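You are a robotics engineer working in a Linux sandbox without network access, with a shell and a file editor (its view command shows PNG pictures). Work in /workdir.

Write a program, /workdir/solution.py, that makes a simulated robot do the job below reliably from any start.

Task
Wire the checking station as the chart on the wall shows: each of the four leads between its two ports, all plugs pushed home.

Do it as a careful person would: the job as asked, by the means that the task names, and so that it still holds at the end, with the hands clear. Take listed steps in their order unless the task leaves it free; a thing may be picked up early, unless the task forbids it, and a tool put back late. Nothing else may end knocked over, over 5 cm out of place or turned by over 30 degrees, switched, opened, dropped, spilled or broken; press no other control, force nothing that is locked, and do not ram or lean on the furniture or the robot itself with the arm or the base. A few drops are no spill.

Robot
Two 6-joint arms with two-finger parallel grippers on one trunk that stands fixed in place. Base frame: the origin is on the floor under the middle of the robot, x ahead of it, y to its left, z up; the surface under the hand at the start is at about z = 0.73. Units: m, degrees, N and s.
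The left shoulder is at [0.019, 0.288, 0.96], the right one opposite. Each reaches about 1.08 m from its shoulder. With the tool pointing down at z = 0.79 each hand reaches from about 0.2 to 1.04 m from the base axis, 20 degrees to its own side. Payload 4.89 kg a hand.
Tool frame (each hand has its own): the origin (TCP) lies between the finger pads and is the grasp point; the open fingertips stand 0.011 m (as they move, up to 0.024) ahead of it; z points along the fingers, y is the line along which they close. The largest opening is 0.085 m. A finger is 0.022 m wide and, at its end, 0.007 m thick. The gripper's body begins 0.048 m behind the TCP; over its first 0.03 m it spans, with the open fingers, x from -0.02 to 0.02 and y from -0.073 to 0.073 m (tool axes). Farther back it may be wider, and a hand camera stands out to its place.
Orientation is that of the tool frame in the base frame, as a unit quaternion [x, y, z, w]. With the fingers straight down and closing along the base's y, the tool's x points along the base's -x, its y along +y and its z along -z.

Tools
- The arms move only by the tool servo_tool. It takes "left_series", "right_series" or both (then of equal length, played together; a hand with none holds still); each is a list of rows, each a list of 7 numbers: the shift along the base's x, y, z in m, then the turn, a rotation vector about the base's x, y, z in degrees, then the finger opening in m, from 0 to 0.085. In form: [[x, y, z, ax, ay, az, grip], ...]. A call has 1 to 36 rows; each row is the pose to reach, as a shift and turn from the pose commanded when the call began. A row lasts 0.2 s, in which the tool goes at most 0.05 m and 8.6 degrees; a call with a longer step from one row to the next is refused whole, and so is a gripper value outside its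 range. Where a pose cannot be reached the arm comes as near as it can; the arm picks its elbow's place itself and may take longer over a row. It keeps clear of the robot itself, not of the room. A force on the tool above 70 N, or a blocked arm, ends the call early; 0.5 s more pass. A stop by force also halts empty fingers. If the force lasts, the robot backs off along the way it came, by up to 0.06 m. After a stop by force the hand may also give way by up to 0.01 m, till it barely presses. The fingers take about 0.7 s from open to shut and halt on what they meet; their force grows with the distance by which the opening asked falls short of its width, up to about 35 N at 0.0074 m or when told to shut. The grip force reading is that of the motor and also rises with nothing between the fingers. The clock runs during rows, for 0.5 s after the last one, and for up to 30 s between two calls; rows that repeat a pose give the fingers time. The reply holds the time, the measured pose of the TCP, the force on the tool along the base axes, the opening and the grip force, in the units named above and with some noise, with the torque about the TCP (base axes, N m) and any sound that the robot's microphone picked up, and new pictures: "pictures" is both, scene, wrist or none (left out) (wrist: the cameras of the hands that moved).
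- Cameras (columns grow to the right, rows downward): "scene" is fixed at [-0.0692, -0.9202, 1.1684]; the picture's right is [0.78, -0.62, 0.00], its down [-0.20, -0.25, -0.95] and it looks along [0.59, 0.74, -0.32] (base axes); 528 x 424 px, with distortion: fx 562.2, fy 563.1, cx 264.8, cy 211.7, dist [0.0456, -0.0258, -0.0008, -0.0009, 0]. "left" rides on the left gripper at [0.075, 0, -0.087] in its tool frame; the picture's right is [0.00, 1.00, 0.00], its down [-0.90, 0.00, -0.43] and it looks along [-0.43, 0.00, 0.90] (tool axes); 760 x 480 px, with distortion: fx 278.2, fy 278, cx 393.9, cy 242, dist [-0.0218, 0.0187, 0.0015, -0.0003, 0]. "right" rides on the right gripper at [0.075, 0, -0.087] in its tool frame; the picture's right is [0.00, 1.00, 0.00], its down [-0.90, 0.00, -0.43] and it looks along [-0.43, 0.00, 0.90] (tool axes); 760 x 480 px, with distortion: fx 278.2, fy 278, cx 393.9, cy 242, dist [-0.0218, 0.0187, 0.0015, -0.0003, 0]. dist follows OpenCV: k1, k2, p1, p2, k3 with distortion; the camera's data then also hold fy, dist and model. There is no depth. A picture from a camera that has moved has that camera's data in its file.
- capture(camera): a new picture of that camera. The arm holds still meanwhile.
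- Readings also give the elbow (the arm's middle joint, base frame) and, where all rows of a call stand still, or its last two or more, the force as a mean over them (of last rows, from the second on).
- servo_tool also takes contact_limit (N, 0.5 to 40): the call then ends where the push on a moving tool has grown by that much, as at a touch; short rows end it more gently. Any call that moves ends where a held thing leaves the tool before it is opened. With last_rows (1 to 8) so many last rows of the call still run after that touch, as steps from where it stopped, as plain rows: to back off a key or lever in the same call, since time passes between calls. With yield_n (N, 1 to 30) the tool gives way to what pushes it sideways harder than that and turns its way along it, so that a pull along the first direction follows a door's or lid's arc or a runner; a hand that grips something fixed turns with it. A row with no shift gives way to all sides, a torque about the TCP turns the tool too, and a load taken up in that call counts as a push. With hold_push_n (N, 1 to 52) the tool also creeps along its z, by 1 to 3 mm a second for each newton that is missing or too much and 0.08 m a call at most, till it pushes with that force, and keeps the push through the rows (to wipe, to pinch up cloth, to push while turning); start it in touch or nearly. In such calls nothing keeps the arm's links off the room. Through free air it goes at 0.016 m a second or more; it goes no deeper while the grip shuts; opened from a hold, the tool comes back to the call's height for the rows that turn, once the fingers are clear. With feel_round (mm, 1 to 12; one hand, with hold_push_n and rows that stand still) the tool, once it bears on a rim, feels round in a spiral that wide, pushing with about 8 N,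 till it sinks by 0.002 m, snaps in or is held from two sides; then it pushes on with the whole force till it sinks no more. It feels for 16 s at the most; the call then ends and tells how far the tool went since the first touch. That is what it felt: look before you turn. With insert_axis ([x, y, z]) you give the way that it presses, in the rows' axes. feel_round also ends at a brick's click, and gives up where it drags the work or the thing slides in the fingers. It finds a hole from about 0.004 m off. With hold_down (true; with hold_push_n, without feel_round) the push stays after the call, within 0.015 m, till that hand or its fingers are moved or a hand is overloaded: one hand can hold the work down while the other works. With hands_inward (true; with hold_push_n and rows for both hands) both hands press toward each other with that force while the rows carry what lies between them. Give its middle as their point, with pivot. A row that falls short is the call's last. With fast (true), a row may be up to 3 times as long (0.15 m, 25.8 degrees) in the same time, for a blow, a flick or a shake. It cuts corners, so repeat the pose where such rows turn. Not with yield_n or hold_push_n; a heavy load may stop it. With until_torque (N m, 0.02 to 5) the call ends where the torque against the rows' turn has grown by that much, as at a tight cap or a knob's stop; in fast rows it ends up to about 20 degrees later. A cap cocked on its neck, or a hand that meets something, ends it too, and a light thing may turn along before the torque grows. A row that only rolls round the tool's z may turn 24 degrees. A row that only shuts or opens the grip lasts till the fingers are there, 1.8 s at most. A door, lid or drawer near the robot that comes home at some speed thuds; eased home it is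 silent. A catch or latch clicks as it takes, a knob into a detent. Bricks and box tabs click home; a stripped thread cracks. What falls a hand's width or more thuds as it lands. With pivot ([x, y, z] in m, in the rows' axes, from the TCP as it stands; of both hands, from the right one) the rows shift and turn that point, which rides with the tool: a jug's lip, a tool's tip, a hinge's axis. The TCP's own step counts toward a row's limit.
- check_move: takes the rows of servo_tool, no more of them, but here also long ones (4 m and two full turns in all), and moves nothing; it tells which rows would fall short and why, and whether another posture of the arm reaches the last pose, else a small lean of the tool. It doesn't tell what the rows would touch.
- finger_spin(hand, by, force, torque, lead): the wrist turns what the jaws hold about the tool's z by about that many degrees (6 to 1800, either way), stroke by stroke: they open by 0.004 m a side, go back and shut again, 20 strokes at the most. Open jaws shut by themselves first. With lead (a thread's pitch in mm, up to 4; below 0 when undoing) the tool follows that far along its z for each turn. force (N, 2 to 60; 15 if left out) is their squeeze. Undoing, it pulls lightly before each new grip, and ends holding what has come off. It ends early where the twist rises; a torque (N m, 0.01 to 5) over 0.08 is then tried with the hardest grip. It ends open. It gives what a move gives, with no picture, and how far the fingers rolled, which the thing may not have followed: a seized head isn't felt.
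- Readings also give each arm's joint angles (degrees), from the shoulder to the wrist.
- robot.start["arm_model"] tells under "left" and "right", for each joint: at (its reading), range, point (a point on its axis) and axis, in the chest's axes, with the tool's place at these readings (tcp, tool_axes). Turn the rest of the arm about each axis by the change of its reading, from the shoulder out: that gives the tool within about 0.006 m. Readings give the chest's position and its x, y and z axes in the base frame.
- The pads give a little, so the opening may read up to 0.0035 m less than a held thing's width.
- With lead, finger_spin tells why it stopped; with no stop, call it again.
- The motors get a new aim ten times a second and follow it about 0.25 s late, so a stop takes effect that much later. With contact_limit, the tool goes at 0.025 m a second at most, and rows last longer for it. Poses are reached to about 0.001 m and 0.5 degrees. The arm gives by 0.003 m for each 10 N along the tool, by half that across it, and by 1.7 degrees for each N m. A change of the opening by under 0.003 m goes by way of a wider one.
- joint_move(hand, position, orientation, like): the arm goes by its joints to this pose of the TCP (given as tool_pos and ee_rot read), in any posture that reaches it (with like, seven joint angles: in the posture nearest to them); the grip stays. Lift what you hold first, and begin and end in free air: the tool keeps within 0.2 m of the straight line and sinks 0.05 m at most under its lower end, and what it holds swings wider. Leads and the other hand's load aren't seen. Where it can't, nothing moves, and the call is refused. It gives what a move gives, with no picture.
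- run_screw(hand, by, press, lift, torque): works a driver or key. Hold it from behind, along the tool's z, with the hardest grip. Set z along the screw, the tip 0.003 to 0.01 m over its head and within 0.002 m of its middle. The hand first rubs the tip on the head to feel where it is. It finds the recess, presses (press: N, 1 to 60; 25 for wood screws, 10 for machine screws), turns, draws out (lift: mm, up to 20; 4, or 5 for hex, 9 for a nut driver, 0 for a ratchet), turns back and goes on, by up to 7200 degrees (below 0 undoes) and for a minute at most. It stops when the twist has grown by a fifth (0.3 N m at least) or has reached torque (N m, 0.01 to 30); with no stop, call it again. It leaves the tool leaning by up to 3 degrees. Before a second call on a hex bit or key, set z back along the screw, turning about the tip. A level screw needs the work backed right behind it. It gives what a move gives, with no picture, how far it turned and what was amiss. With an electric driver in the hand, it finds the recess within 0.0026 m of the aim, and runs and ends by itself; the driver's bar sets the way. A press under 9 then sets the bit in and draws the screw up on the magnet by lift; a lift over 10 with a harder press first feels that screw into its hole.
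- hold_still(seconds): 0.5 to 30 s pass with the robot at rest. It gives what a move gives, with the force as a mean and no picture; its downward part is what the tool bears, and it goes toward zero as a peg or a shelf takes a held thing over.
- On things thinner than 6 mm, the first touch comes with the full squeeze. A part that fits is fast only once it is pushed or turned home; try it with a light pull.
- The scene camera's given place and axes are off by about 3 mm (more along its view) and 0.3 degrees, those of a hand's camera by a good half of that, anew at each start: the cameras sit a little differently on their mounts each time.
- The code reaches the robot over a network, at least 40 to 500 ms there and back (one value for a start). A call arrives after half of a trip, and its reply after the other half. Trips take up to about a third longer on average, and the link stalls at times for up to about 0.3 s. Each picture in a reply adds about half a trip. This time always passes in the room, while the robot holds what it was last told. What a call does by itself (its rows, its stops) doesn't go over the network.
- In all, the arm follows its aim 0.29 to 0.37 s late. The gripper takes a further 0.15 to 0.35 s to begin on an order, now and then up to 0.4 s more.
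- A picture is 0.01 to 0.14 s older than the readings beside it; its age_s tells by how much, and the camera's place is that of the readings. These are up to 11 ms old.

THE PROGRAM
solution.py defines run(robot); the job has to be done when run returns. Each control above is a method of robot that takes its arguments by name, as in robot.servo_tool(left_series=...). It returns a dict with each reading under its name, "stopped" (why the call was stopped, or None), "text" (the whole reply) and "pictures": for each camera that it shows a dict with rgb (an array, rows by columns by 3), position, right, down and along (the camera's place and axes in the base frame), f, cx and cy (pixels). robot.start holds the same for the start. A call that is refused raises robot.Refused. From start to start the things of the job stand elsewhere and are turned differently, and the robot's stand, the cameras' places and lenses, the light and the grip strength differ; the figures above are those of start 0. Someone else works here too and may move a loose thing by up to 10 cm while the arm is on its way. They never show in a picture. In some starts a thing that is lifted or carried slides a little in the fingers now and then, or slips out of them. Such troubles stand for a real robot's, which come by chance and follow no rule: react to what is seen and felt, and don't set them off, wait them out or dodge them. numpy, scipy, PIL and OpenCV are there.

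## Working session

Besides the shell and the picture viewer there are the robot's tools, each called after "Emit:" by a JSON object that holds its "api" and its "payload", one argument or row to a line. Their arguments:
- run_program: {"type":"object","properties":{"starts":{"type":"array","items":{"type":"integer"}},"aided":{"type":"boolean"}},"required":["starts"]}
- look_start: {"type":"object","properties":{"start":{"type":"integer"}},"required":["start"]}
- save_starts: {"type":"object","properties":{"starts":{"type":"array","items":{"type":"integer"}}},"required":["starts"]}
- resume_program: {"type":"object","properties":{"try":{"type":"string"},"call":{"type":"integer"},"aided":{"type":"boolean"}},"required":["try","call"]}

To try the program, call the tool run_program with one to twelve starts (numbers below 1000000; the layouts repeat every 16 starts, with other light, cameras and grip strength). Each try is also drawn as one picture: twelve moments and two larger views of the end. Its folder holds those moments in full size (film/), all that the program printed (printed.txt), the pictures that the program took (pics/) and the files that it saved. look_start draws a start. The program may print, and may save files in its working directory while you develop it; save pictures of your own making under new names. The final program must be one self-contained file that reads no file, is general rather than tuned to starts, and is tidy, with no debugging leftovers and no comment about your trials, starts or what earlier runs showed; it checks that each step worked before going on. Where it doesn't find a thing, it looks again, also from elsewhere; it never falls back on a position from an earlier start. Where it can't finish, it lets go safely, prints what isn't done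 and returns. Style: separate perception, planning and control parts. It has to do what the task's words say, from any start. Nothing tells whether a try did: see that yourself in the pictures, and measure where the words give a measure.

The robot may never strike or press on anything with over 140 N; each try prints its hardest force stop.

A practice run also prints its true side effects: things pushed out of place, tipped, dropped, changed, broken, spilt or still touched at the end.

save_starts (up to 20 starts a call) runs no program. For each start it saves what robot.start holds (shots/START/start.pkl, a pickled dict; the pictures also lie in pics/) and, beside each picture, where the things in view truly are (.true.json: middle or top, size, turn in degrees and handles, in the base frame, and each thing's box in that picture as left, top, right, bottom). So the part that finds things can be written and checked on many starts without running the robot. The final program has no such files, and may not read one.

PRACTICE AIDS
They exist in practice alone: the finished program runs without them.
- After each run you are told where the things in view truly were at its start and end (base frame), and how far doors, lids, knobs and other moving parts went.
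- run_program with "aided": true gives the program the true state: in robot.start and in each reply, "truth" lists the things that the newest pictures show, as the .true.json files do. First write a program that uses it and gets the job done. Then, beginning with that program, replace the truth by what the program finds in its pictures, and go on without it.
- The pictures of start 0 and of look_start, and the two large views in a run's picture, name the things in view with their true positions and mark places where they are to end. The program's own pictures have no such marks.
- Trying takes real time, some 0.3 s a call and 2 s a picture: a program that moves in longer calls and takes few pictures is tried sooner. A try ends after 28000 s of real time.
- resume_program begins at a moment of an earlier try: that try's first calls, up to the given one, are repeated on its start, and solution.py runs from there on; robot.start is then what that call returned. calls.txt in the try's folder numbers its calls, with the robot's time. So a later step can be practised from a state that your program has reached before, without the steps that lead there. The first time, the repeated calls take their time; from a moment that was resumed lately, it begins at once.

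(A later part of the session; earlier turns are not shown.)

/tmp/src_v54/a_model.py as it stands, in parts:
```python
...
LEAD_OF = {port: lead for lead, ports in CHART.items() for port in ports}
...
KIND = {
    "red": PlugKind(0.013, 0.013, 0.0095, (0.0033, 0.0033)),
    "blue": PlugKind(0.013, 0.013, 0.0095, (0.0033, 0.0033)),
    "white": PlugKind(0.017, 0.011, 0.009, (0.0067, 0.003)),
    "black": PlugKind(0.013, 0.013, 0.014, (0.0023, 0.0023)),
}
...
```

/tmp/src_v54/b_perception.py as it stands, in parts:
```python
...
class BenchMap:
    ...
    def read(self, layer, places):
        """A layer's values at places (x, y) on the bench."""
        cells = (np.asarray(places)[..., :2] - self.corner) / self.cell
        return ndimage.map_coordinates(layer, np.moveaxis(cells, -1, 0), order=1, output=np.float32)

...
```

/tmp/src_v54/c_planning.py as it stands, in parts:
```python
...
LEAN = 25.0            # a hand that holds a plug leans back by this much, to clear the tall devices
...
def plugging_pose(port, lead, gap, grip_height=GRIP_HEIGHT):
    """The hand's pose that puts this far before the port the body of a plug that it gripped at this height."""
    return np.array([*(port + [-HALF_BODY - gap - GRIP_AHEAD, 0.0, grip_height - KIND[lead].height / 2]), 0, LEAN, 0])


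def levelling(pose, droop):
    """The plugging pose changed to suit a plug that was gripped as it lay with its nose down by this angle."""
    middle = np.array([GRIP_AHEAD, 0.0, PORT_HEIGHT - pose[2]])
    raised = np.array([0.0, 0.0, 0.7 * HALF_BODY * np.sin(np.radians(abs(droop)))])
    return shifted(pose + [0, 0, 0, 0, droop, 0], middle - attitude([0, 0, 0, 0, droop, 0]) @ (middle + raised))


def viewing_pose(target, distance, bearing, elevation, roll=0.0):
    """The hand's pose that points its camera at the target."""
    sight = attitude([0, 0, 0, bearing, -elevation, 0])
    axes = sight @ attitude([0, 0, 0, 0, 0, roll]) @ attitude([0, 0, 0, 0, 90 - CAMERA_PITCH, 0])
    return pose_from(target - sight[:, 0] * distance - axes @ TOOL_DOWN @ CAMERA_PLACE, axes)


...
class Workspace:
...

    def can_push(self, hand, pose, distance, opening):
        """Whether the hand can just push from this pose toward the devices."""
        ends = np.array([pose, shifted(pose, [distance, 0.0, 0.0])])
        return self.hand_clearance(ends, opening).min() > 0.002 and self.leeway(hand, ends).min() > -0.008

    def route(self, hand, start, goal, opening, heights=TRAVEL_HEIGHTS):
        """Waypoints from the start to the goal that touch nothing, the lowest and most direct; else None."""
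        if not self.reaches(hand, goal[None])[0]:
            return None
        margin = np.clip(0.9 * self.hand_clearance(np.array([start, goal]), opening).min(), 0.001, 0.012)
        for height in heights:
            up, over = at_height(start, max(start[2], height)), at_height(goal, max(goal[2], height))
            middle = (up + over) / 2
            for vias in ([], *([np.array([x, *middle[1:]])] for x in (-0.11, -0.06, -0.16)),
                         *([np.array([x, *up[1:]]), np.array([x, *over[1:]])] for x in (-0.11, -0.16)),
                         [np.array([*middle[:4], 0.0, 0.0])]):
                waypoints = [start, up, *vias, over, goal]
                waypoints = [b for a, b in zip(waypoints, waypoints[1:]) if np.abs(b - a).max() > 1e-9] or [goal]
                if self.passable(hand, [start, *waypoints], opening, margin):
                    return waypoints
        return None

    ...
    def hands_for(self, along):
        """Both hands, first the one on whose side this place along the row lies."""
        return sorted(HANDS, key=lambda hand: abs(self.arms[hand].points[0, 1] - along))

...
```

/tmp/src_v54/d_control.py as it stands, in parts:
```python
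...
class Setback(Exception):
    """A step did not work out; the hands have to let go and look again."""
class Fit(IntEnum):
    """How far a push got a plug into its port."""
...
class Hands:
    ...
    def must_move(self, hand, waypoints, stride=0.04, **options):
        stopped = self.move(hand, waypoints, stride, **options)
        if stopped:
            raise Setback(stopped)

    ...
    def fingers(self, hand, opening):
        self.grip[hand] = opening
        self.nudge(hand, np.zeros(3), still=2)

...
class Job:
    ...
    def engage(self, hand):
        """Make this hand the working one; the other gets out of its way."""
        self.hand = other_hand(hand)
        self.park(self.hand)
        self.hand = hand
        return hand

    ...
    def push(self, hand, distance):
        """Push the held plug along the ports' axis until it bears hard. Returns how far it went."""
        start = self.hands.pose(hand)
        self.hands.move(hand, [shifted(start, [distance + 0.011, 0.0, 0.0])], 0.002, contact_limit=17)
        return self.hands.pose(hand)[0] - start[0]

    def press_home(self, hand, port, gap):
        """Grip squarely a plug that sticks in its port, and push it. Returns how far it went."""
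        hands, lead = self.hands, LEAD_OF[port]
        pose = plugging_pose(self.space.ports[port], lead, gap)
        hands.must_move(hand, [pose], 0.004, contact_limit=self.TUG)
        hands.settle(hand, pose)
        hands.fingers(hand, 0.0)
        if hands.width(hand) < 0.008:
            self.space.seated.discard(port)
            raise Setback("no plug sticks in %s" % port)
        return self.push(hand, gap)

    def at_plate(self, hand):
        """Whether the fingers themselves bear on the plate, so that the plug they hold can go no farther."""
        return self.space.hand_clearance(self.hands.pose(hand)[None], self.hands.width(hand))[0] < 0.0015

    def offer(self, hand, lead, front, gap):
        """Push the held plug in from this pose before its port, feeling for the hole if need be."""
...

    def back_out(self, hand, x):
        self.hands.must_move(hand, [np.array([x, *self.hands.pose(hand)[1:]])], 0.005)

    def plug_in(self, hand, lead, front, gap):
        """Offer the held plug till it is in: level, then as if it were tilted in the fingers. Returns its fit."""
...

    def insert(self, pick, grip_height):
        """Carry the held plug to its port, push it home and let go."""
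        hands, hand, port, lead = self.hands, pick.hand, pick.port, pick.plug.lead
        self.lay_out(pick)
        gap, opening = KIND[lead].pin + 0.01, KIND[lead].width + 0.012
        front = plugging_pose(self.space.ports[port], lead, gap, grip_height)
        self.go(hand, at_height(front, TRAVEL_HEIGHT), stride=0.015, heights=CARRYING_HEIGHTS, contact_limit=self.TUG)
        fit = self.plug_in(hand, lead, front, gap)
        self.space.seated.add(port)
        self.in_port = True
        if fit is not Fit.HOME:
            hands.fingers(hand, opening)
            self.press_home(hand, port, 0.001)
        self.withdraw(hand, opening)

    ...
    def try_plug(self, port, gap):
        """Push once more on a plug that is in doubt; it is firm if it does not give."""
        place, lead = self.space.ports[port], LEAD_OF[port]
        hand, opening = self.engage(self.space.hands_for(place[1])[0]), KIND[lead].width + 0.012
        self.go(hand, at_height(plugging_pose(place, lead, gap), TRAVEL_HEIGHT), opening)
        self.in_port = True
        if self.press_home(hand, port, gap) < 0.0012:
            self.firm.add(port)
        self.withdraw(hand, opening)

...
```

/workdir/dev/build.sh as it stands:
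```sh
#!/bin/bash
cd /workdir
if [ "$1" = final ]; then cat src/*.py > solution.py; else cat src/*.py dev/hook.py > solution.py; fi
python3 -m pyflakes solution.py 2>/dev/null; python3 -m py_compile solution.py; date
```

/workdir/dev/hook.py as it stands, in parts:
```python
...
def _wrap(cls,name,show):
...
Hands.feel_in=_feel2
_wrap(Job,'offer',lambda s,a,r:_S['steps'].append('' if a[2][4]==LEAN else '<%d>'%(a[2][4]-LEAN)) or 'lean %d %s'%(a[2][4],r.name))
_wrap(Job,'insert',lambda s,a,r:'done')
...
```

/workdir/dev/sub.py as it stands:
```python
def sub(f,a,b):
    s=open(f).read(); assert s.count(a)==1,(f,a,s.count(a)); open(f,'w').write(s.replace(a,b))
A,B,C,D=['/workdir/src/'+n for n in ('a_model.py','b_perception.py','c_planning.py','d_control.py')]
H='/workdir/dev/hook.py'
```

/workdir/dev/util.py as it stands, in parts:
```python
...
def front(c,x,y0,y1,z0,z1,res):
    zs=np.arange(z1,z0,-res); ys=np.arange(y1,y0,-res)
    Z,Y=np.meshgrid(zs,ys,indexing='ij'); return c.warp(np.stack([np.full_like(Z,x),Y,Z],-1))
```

```bash
cd /workdir; cat dev/sub.py; python3 - <<'EOF'
exec(open('dev/sub.py').read())
sub(D,'''    def press_home(self, hand, port, gap):
        """Grip squarely a plug that sticks in its port, and push it. Returns how far it went."""
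        hands, lead = self.hands, LEAD_OF[port]
        pose = plugging_pose(self.space.ports[port], lead, gap)
''','''    def grip_in_port(self, hand, port, gap):
        """Grip squarely a plug that sticks in its port, this far from home. Returns the hand's pose."""
        hands = self.hands
        pose = plugging_pose(self.space.ports[port], LEAD_OF[port], gap)
''')
sub(D,'''            raise Setback("no plug sticks in %s" % port)
        return self.push(hand, gap)
''','''            raise Setback("no plug sticks in %s" % port)
        return pose

    def press_home(self, hand, port, gap):
        """Push once more on a plug that sticks in its port. Returns how far it went."""
        self.grip_in_port(hand, port, gap)
        return self.push(hand, gap)
''')
s=open(D).read()
a=s.index('    def back_out(self'); b=s.index('    def insert(self')
s=s[:a]+'''    def plug_in(self, hand, port, front, gap):
        """Offer the held plug till it is in. One that binds is left hanging by its pin and gripped anew."""
        hands, lead = self.hands, LEAD_OF[port]
        outside, home = front[0], front[0] + gap
        fit = self.offer(hand, lead, front, gap)
        for _ in range(2):
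            if fit is Fit.BINDS:
                gap = max(home - hands.pose(hand)[0], 0.0) + 0.003
                hands.fingers(hand, loose_round(lead))
                fit = self.offer(hand, lead, self.grip_in_port(hand, port, gap), gap)
        if fit < Fit.STICKS:
            hands.must_move(hand, [np.array([outside, *hands.pose(hand)[1:]])], 0.005)
            raise Setback("the %s plug did not go into its port" % lead)
        return fit

'''+s[b:]
open(D,'w').write(s)
sub(D,"gap, opening = KIND[lead].pin + 0.01, KIND[lead].width + 0.012","gap, opening = KIND[lead].pin + 0.01, loose_round(lead)")
sub(D,"fit = self.plug_in(hand, lead, front, gap)","fit = self.plug_in(hand, port, front, gap)")
sub(D,"self.engage(self.space.hands_for(place[1])[0]), KIND[lead].width + 0.012","self.engage(self.space.hands_for(place[1])[0]), loose_round(lead)")
s=open(C).read()
a=s.index('def levelling('); b=s.index('def viewing_pose(')
s=s[:a]+'''def loose_round(lead):
    """The opening at which the fingers pass down or up on both sides of a plug in its port."""
    return KIND[lead].width + 0.012


'''+s[b:]
a=s.index('    def can_push('); b=s.index('    def route(')
s=s[:a]+s[b:]
open(C,'w').write(s)
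s=open('dev/hook.py').read()
s=s.replace("_wrap(Job,'offer',lambda s,a,r:_S['steps'].append('' if a[2][4]==LEAN else '<%d>'%(a[2][4]-LEAN)) or","_wrap(Job,'offer',lambda s,a,r:_S['steps'].append('g' if r is Fit.BINDS else '') or")
open('dev/hook.py','w').write(s)
EOF
diff /tmp/src_v54/d_control.py src/d_control.py; diff /tmp/src_v54/c_planning.py src/c_planning.py; dev/build.sh; awk 'length>120' src/*.py; grep -n 'leeway\|back_out' src/*.py
```

```text
def sub(f,a,b):
    s=open(f).read(); assert s.count(a)==1,(f,a,s.count(a)); open(f,'w').write(s.replace(a,b))
A,B,C,D=['/workdir/src/'+n for n in ('a_model.py','b_perception.py','c_planning.py','d_control.py')]
H='/workdir/dev/hook.py'
345,348c345,348
<     def press_home(self, hand, port, gap):
<         """Grip squarely a plug that sticks in its port, and push it. Returns how far it went."""
<         hands, lead = self.hands, LEAD_OF[port]
<         pose = plugging_pose(self.space.ports[port], lead, gap)
---
>     def grip_in_port(self, hand, port, gap):
>         """Grip squarely a plug that sticks in its port, this far from home. Returns the hand's pose."""
>         hands = self.hands
>         pose = plugging_pose(self.space.ports[port], LEAD_OF[port], gap)
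354a355,359
>         return pose
> 
>     def press_home(self, hand, port, gap):
>         """Push once more on a plug that sticks in its port. Returns how far it went."""
>         self.grip_in_port(hand, port, gap)
382,386c387,390
<     def back_out(self, hand, x):
<         self.hands.must_move(hand, [np.array([x, *self.hands.pose(hand)[1:]])], 0.005)
< 
<     def plug_in(self, hand, lead, front, gap):
<         """Offer the held plug till it is in: level, then as if it were tilted in the fingers. Returns its fit."""
---
>     def plug_in(self, hand, port, front, gap):
>         """Offer the held plug till it is in. One that binds is left hanging by its pin and gripped anew."""
>         hands, lead = self.hands, LEAD_OF[port]
>         outside, home = front[0], front[0] + gap
388,393c392,396
<         drooping = fit is Fit.BINDS and self.hands.pose(hand)[2] > front[2]
<         for droop in np.array([7.0, 13.0, -7.0, -13.0]) * (1 if drooping else -1):
<             tilted = levelling(front, droop)
<             if fit < Fit.STICKS and self.space.can_push(hand, tilted, gap, KIND[lead].width):
<                 self.back_out(hand, front[0])
<                 fit = self.offer(hand, lead, tilted, gap)
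---
>         for _ in range(2):
>             if fit is Fit.BINDS:
>                 gap = max(home - hands.pose(hand)[0], 0.0) + 0.003
>                 hands.fingers(hand, loose_round(lead))
>                 fit = self.offer(hand, lead, self.grip_in_port(hand, port, gap), gap)
395c398
<             self.back_out(hand, front[0])
---
>             hands.must_move(hand, [np.array([outside, *hands.pose(hand)[1:]])], 0.005)
403c406
<         gap, opening = KIND[lead].pin + 0.01, KIND[lead].width + 0.012
---
>         gap, opening = KIND[lead].pin + 0.01, loose_round(lead)
406c409
<         fit = self.plug_in(hand, lead, front, gap)
---
>         fit = self.plug_in(hand, port, front, gap)
451c454
<         hand, opening = self.engage(self.space.hands_for(place[1])[0]), KIND[lead].width + 0.012
---
>         hand, opening = self.engage(self.space.hands_for(place[1])[0]), loose_round(lead)
64,68c64,66
< def levelling(pose, droop):
<     """The plugging pose changed to suit a plug that was gripped as it lay with its nose down by this angle."""
<     middle = np.array([GRIP_AHEAD, 0.0, PORT_HEIGHT - pose[2]])
<     raised = np.array([0.0, 0.0, 0.7 * HALF_BODY * np.sin(np.radians(abs(droop)))])
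<     return shifted(pose + [0, 0, 0, 0, droop, 0], middle - attitude([0, 0, 0, 0, droop, 0]) @ (middle + raised))
---
> def loose_round(lead):
>     """The opening at which the fingers pass down or up on both sides of a plug in its port."""
>     return KIND[lead].width + 0.012
243,247d240
< 
<     def can_push(self, hand, pose, distance, opening):
<         """Whether the hand can just push from this pose toward the devices."""
<         ends = np.array([pose, shifted(pose, [distance, 0.0, 0.0])])
<         return self.hand_clearance(ends, opening).min() > 0.002 and self.leeway(hand, ends).min() > -0.008
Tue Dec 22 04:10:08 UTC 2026
src/c_planning.py:188:    def leeway(self, poses, other):
src/c_planning.py:231:    def leeway(self, hand, poses):
src/c_planning.py:232:        return self.arms[hand].leeway(poses, self.arms[other_hand(hand)])
src/c_planning.py:236:        return self.leeway(hand, poses) > 0.0
src/c_planning.py:407:        leeway = np.max([self.space.leeway(hand, grasps) for hand in HANDS], axis=0)
src/c_planning.py:411:                + 2.0 * ramp(BENCH[0] - poses[:, 0], -0.085, -0.01) + 1.5 - 1.5 * ramp(leeway, 0.0, 0.035))
```

```bash
cd /workdir; rm -rf /tmp/src_v55; cp -r src /tmp/src_v55; cat dev/fault_white.py; dev/build.sh; cat dev/fault.py >> solution.py; echo "_PDROP,_PSLIDE,_ANG=.15,.7,14" >> solution.py; python3 -m py_compile solution.py
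```

```text
# ---- drop the white lead till it stands on edge (development only) ----
_order0=Planner.order
Planner.order=lambda s:[l for l in _order0(s) if l=='white']
_insert0=Job.insert
def _insert(s,pick,height):
    if 'rng' not in _S: _S['rng']=np.random.default_rng(int(np.asarray(s.hands.robot.start['pictures']['scene']['rgb'],np.int64).sum())); _S['nf']=0
    rng=_S['rng']; H=s.hands; hand=pick.hand
    if pick.way and _S['nf']<5 and 'R' not in _S['steps']:
        _S['nf']+=1; way=between([H.pose(hand),*pick.way],.02); ks=np.flatnonzero(way[:,2]>.34); k=rng.choice(ks)+1
        H.must_move(hand,list(way[:k]),.021)
        _p('INJECT drop',_f(H.pose(hand),3)); _S['steps'].append('(d%.0f)'%(H.pose(hand)[2]*100))
        H.fingers(hand,0.03); H.fingers(hand,0.0); raise Setback('INJECTED drop')
    return _insert0(s,pick,height)
Job.insert=_insert
_adv0=Job.advance
Job.advance=lambda s:len(s.space.seated)==2 or _adv0(s)
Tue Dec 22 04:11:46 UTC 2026
```

Emit:
{"api": "run_program", "payload": {
  "starts": [192,193,194,195,197,198]
}}

```text
start 192: the program ran to its end; ended at 786 s after 302 calls; force stops 0; side effects: none; picture: runs/031_start192/film.png
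truly, at the start (base frame, m): red lead middle [0.505, 0.103, 0.733]; red lead plug middle [0.474, 0.276, 0.736], turned 11.0 degrees; red lead plug middle [0.544, -0.068, 0.736], turned -169.0 degrees; blue lead middle [0.525, 0.012, 0.734]; blue lead plug middle [0.522, 0.188, 0.736], turned 7.0 degrees; blue lead plug middle [0.531, -0.164, 0.736], turned -178.0 degrees; white lead middle [0.422, -0.347, 0.732]; white lead plug middle [0.394, -0.174, 0.735], turned 11.0 degrees; white lead plug middle [0.458, -0.519, 0.735], turned -169.0 degrees; black lead middle [0.383, -0.245, 0.734]; black lead plug middle [0.423, -0.072, 0.736], turned -14.0 degrees; black lead plug middle [0.334, -0.417, 0.736], turned 165.0 degrees
truly, at the end (base frame, m): red lead middle [0.451, 0.108, 0.749]; red lead plug middle [0.541, 0.059, 0.771], turned -90.0 degrees; red lead plug middle [0.54, 0.16, 0.771], turned -90.0 degrees; blue lead middle [0.45, -0.077, 0.751]; blue lead plug middle [0.54, 0.005, 0.773], turned -90.0 degrees; blue lead plug middle [0.54, -0.16, 0.771], turned -90.0 degrees; white lead middle [0.468, -0.159, 0.755]; white lead plug middle [0.54, -0.272, 0.771], turned -90.0 degrees; white lead plug middle [0.54, -0.049, 0.772], turned -90.0 degrees; black lead middle [0.444, -0.381, 0.751]; black lead plug middle [0.543, -0.328, 0.772], turned -90.0 degrees; black lead plug middle [0.543, -0.43, 0.772], turned -90.0 degrees
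All four leads are plugged in and checked.
L(~-3)PTL(~-11)fhP(~9)fgLP(~-4)L(~-8)(d44)L(~0)fhP(~-9)fhh 210MB

start 193: the program ran to its end; ended at 848 s after 289 calls; force stops 0; side effects: none; picture: runs/031_start193/film.png
truly, at the start (base frame, m): red lead middle [0.44, 0.096, 0.733]; red lead plug middle [0.428, 0.271, 0.736], turned 5.0 degrees; red lead plug middle [0.459, -0.079, 0.736], turned -175.0 degrees; blue lead middle [0.389, 0.201, 0.733]; blue lead plug middle [0.401, 0.377, 0.736], turned -3.0 degrees; blue lead plug middle [0.385, 0.026, 0.736], turned 177.0 degrees; white lead middle [0.354, -0.35, 0.732]; white lead plug middle [0.381, -0.177, 0.735], turned -8.0 degrees; white lead plug middle [0.334, -0.525, 0.735], turned 172.0 degrees; black lead middle [0.463, -0.385, 0.733]; black lead plug middle [0.486, -0.208, 0.736], turned -6.0 degrees; black lead plug middle [0.449, -0.562, 0.736], turned 174.0 degrees
truly, at the end (base frame, m): red lead middle [0.402, 0.108, 0.751]; red lead plug middle [0.49, 0.059, 0.773], turned -89.0 degrees; red lead plug middle [0.491, 0.16, 0.772], turned -90.0 degrees; blue lead middle [0.4, -0.078, 0.75]; blue lead plug middle [0.49, 0.005, 0.771], turned -89.0 degrees; blue lead plug middle [0.491, -0.16, 0.772], turned -90.0 degrees; white lead middle [0.411, -0.161, 0.752]; white lead plug middle [0.49, -0.05, 0.773], turned -88.0 degrees; white lead plug middle [0.49, -0.272, 0.771], turned -91.0 degrees; black lead middle [0.403, -0.378, 0.75]; black lead plug middle [0.493, -0.43, 0.772], turned -90.0 degrees; black lead plug middle [0.493, -0.328, 0.772], turned -90.0 degrees
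All four leads are plugged in and checked.
L(~6)fhP(~-13)fhL(~-11)fgPLfhP(d9)PL(~0)P(~3)fh 194MB

start 194: the program ran to its end; ended at 794 s after 261 calls; force stops 0; side effects: none; picture: runs/031_start194/film.png
truly, at the start (base frame, m): red lead middle [0.66, 0.259, 0.734]; red lead plug middle [0.647, 0.433, 0.736], turned 7.0 degrees; red lead plug middle [0.686, 0.085, 0.736], turned -170.0 degrees; blue lead middle [0.622, 0.213, 0.733]; blue lead plug middle [0.695, 0.362, 0.736], turned -14.0 degrees; blue lead plug middle [0.576, 0.051, 0.736], turned 172.0 degrees; white lead middle [0.647, -0.232, 0.732]; white lead plug middle [0.648, -0.056, 0.735], turned 1.0 degrees; white lead plug middle [0.653, -0.407, 0.735], turned -179.0 degrees; black lead middle [0.5, -0.215, 0.733]; black lead plug middle [0.487, -0.037, 0.736], turned 6.0 degrees; black lead plug middle [0.522, -0.391, 0.736], turned -174.0 degrees
truly, at the end (base frame, m): red lead middle [0.602, 0.208, 0.751]; red lead plug middle [0.69, 0.159, 0.773], turned -90.0 degrees; red lead plug middle [0.691, 0.26, 0.772], turned -90.0 degrees; blue lead middle [0.609, 0.023, 0.747]; blue lead plug middle [0.691, -0.06, 0.771], turned -90.0 degrees; blue lead plug middle [0.69, 0.105, 0.771], turned -90.0 degrees; white lead middle [0.612, -0.06, 0.752]; white lead plug middle [0.69, 0.051, 0.772], turned -90.0 degrees; white lead plug middle [0.69, -0.172, 0.773], turned -90.0 degrees; black lead middle [0.603, -0.278, 0.749]; black lead plug middle [0.693, -0.33, 0.771], turned -90.0 degrees; black lead plug middle [0.693, -0.228, 0.772], turned -90.0 degrees
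All four leads are plugged in and checked.
L(~7)fhP(~1)(s9)PL(~-4)P(~-8)fhTL(~6)fhPLP 209MB

start 195: the program ran to its end; ended at 969 s after 318 calls; force stops 0; side effects: none; picture: runs/031_start195/film.png
truly, at the start (base frame, m): red lead middle [0.565, 0.276, 0.733]; red lead plug middle [0.606, 0.447, 0.736], turned -12.0 degrees; red lead plug middle [0.533, 0.104, 0.736], turned 168.0 degrees; blue lead middle [0.427, 0.088, 0.733]; blue lead plug middle [0.461, 0.261, 0.736], turned -10.0 degrees; blue lead plug middle [0.401, -0.086, 0.736], turned 170.0 degrees; white lead middle [0.558, -0.168, 0.732]; white lead plug middle [0.54, 0.006, 0.735], turned 7.0 degrees; white lead plug middle [0.583, -0.342, 0.735], turned -173.0 degrees; black lead middle [0.539, -0.291, 0.733]; black lead plug middle [0.501, -0.118, 0.736], turned 14.0 degrees; black lead plug middle [0.586, -0.463, 0.736], turned -166.0 degrees
truly, at the end (base frame, m): red lead middle [0.494, 0.209, 0.752]; red lead plug middle [0.59, 0.26, 0.773], turned -90.0 degrees; red lead plug middle [0.591, 0.159, 0.772], turned -90.0 degrees; blue lead middle [0.51, 0.022, 0.749]; blue lead plug middle [0.591, -0.06, 0.772], turned -89.0 degrees; blue lead plug middle [0.59, 0.105, 0.773], turned -90.0 degrees; white lead middle [0.512, -0.06, 0.753]; white lead plug middle [0.59, 0.051, 0.773], turned -89.0 degrees; white lead plug middle [0.59, -0.172, 0.773], turned -90.0 degrees; black lead middle [0.495, -0.278, 0.749]; black lead plug middle [0.593, -0.228, 0.772], turned -90.0 degrees; black lead plug middle [0.593, -0.33, 0.772], turned -90.0 degrees
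All four leads are plugged in and checked.
TLP(~9)fhTL(~6)fhP(~9)fhL(~6)fhP(~0)L(~12)(s44)L(s23)L(~1)P(~1)fg 201MB

start 197: the program ran to its end; ended at 1209 s after 417 calls; force stops 0; side effects: none; picture: runs/031_start197/film.png
truly, at the start (base frame, m): red lead middle [0.493, 0.254, 0.733]; red lead plug middle [0.47, 0.428, 0.736], turned 9.0 degrees; red lead plug middle [0.523, 0.081, 0.736], turned -171.0 degrees; blue lead middle [0.35, 0.195, 0.733]; blue lead plug middle [0.341, 0.37, 0.736], turned 4.0 degrees; blue lead plug middle [0.367, 0.02, 0.736], turned -176.0 degrees; white lead middle [0.47, -0.175, 0.733]; white lead plug middle [0.504, -0.001, 0.735], turned -7.0 degrees; white lead plug middle [0.459, -0.349, 0.735], turned 173.0 degrees; black lead middle [0.521, -0.275, 0.733]; black lead plug middle [0.499, -0.097, 0.736], turned 11.0 degrees; black lead plug middle [0.566, -0.447, 0.736], turned -169.0 degrees
truly, at the end (base frame, m): red lead middle [0.452, 0.21, 0.749]; red lead plug middle [0.54, 0.159, 0.773], turned -91.0 degrees; red lead plug middle [0.54, 0.26, 0.771], turned -90.0 degrees; blue lead middle [0.459, 0.023, 0.748]; blue lead plug middle [0.541, -0.06, 0.772], turned -90.0 degrees; blue lead plug middle [0.541, 0.105, 0.771], turned -90.0 degrees; white lead middle [0.472, -0.06, 0.748]; white lead plug middle [0.54, -0.172, 0.773], turned -91.0 degrees; white lead plug middle [0.54, 0.051, 0.772], turned -90.0 degrees; black lead middle [0.451, -0.273, 0.749]; black lead plug middle [0.543, -0.33, 0.771], turned -90.0 degrees; black lead plug middle [0.543, -0.228, 0.772], turned -90.0 degrees
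All four leads are plugged in and checked.
L(~12)fhP(~-12)f!P(~-8)L(~-4)(s44)TL(~4)fg!L(~-10)(d44)L(~9)RL(~-10)fhP(s9)PL(~-3)PL(~-5)fgPhh 221MB

start 198: the program ran to its end; ended at 858 s after 277 calls; force stops 0; side effects: none; picture: runs/031_start198/film.png
truly, at the start (base frame, m): red lead middle [0.496, 0.264, 0.733]; red lead plug middle [0.548, 0.432, 0.736], turned -13.0 degrees; red lead plug middle [0.469, 0.09, 0.736], turned 167.0 degrees; blue lead middle [0.349, 0.15, 0.733]; blue lead plug middle [0.363, 0.325, 0.736], turned -3.0 degrees; blue lead plug middle [0.344, -0.026, 0.736], turned 177.0 degrees; white lead middle [0.28, -0.246, 0.732]; white lead plug middle [0.3, -0.421, 0.735], turned -175.0 degrees; black lead middle [0.45, -0.283, 0.733]; black lead plug middle [0.408, -0.11, 0.736], turned 15.0 degrees; black lead plug middle [0.501, -0.454, 0.736], turned -165.0 degrees
truly, at the end (base frame, m): red lead middle [0.395, 0.164, 0.751]; red lead plug middle [0.491, 0.21, 0.772], turned -90.0 degrees; red lead plug middle [0.49, 0.109, 0.773], turned -90.0 degrees; blue lead middle [0.401, -0.029, 0.75]; blue lead plug middle [0.491, 0.055, 0.772], turned -90.0 degrees; blue lead plug middle [0.491, -0.11, 0.772], turned -90.0 degrees; white lead middle [0.412, -0.11, 0.753]; white lead plug middle [0.49, 0.001, 0.773], turned -89.0 degrees; white lead plug middle [0.49, -0.222, 0.772], turned -90.0 degrees; black lead middle [0.394, -0.327, 0.751]; black lead plug middle [0.493, -0.278, 0.772], turned -90.0 degrees; black lead plug middle [0.493, -0.38, 0.772], turned -90.0 degrees
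All four leads are plugged in and checked.
L(~-2)P(~-10)fgL(~11)fhP(~11)fhLPTL(s44)L(~9)fgP 198MB
```

```bash
cd /workdir; grep -n 'SETBACK\|^inspect\|press_home' runs/031_start197/log.txt runs/031_start192/log.txt | cut -c1-200; n=$(grep -n 'BINDS' runs/031_start197/log.txt | head -1 | cut -d: -f1); sed -n "$((n-8)),$((n+22))p" runs/031_start197/log.txt | cut -c1-240
```

```text
runs/031_start197/log.txt:59:press_home (0.0s) went 0.0018
runs/031_start197/log.txt:90:SETBACK in insert the red plug did not go into its port
runs/031_start197/log.txt:197:SETBACK in insert no plug sticks in power unit COUNTER
runs/031_start197/log.txt:283:press_home (0.0s) went 0.0000
runs/031_start197/log.txt:478:inspect (0.4s) doubt {'power unit LIGHT': 5.2, 'light panel POWER': 1.7}
runs/031_start197/log.txt:484:press_home (0.0s) went 0.0043
runs/031_start197/log.txt:493:press_home (0.0s) went 0.0003
runs/031_start197/log.txt:515:inspect (0.4s) doubt {}
runs/031_start192/log.txt:128:press_home (0.0s) went 0.0005
runs/031_start192/log.txt:280:press_home (0.0s) went 0.0005
runs/031_start192/log.txt:317:press_home (0.0s) went 0.0003
runs/031_start192/log.txt:341:inspect (0.5s) doubt {'count button OUT': 2.2}
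runs/031_start192/log.txt:349:press_home (0.0s) went 0.0004
runs/031_start192/log.txt:370:inspect (0.4s) doubt {}
   #147 t457 r [-0.044, 0.3807, 0.089] [0.2, 25.1, 0.0] F[-0.4, -0.0, 0.4] w0.0171 {'contact_limit': 6.0}  
   #148 t459 r [-0.0438, 0.3806, 0.0641] [0.2, 25.1, 0.0] F[0.1, -0.6, 0.1] w0.0170 {'contact_limit': 6.0}  
   #149 t460 r [-0.0438, 0.3804, 0.0648] [-0.2, 25.0, -0.0] F[0.6, -0.7, 0.2] w0.0170   
   #150 t462 r [-0.0432, 0.3814, 0.065] [-0.2, 25.0, -0.0] F[-0.7, 0.2, 0.2] w0.0170   
   #151 t463 r [-0.0436, 0.3805, 0.0649] [0.2, 25.0, 0.0] F[-0.4, 0.1, 0.3] w0.0170   
   #152 t465 r [-0.037, 0.3809, 0.0647] [0.3, 24.5, -0.1] F[-2.2, 0.8, 0.1] w0.0170 {'contact_limit': 17} stopped in row 8 (right hand): the force on the tool changed by as much as was asked; the commanded pose now l 
   #153 t482 r [-0.0346, 0.3842, 0.0607] [0.3, 24.1, -1.1] F[-7.7, 0.2, 0.6] w0.0170 {'hold_push_n': 16, 'feel_round': 5}  ['the right tool went since the first touch: [0.0022, 0.0032, -0.0039]']
   #154 t485 r [-0.0224, 0.3841, 0.0622] [0.1, 24.2, -1.0] F[-5.9, 0.3, 0.7] w0.0170 {'contact_limit': 17}  
offer (0.0s) lean 25 BINDS
   #155 t487 r [-0.0224, 0.3841, 0.0622] [0.1, 24.1, -1.0] F[-0.1, -0.1, 0.0] w0.0285   
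   #156 t488 r [-0.0264, 0.3811, 0.0649] [0.1, 25.7, -0.1] F[0.6, -0.3, -0.4] w0.0285 {'contact_limit': 6.0}  
   #157 t490 r [-0.0276, 0.3809, 0.0641] [0.2, 25.3, 0.1] F[-1.7, -0.2, -0.7] w0.0285   
   #158 t492 r [-0.0275, 0.381, 0.0642] [0.2, 25.0, -0.2] F[-0.3, -0.2, 0.0] w0.0002   
SETBACK in insert no plug sticks in power unit COUNTER
   #159 t494 r [-0.0275, 0.381, 0.0642] [0.2, 25.0, -0.2] F[-0.1, 0.3, 0.1] w0.0198   
   #160 t497 r [-0.0699, 0.3802, 0.0869] [0.2, 25.0, -0.2] F[0.5, -0.3, 0.0] w0.0198 {'contact_limit': 15}  
   #161 t500 r [-0.0854, 0.0998, 0.2951] [-0.2, -6.5, 0.1] F[-0.3, 0.4, 0.0] w0.0198   
   #162 look 26 right bench_from
   #163 t504 l [-0.0866, 0.5894, 0.2974] [0.1, -7.0, 0.2] F[-0.7, 0.5, 0.1] w0.0200   
   #164 look 27 left bench_from
survey (3.5s) white(-0.179,0.131,261 q0.71 n84) blue(-0.215,0.699,96 q0.73 n84) black(-0.067,0.165,74 q0.60 n84) black(-0.027,-0.128,322 q0.75 n84) white(-0.025,0.385,22 q0.70 n84) blue(-0.188,0.348,273 q0.74 n84)
next_step (0.1s) LICK right white(-0.179,0.131,261 q0.71 n84) -> power unit COUNTER open 0.029 cost 0 [-0.16, 0.18, 75.0] over []
   #165 t510 l [-0.175, 0.9891, 0.3462] [-0.3, -0.1, -0.2] F[-0.6, -0.5, -0.2] w0.0200   
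   #166 t515 r [-0.1771, 0.1429, 0.0752] [-99.3, 24.7, 0.0] F[0.0, -0.3, 1.1] w0.0287   
   #167 look 28 right look_closely
look_closely (0.1s) white(-0.180,0.131,260 q0.71 n84)
   #168 check None
INJECT slide 5.5 -10.7
   #169 t517 r [-0.1786, 0.1365, 0.0443] [-100.0, 14.4, -0.0] F[-0.4, 0.5, -0.4] w0.0287   
   #170 t519 r [-0.1785, 0.1372, 0.0285] [-100.0, 14.5, -0.1] F[-0.1, 0.6, 0.2] w0.0287 {'contact_limit': 4}  
   #171 t521 r [-0.1785, 0.1371, 0.0286] [-99.9, 14.0, 0.3] F[-0.0, 0.0, 0.2] w0.0169   
```

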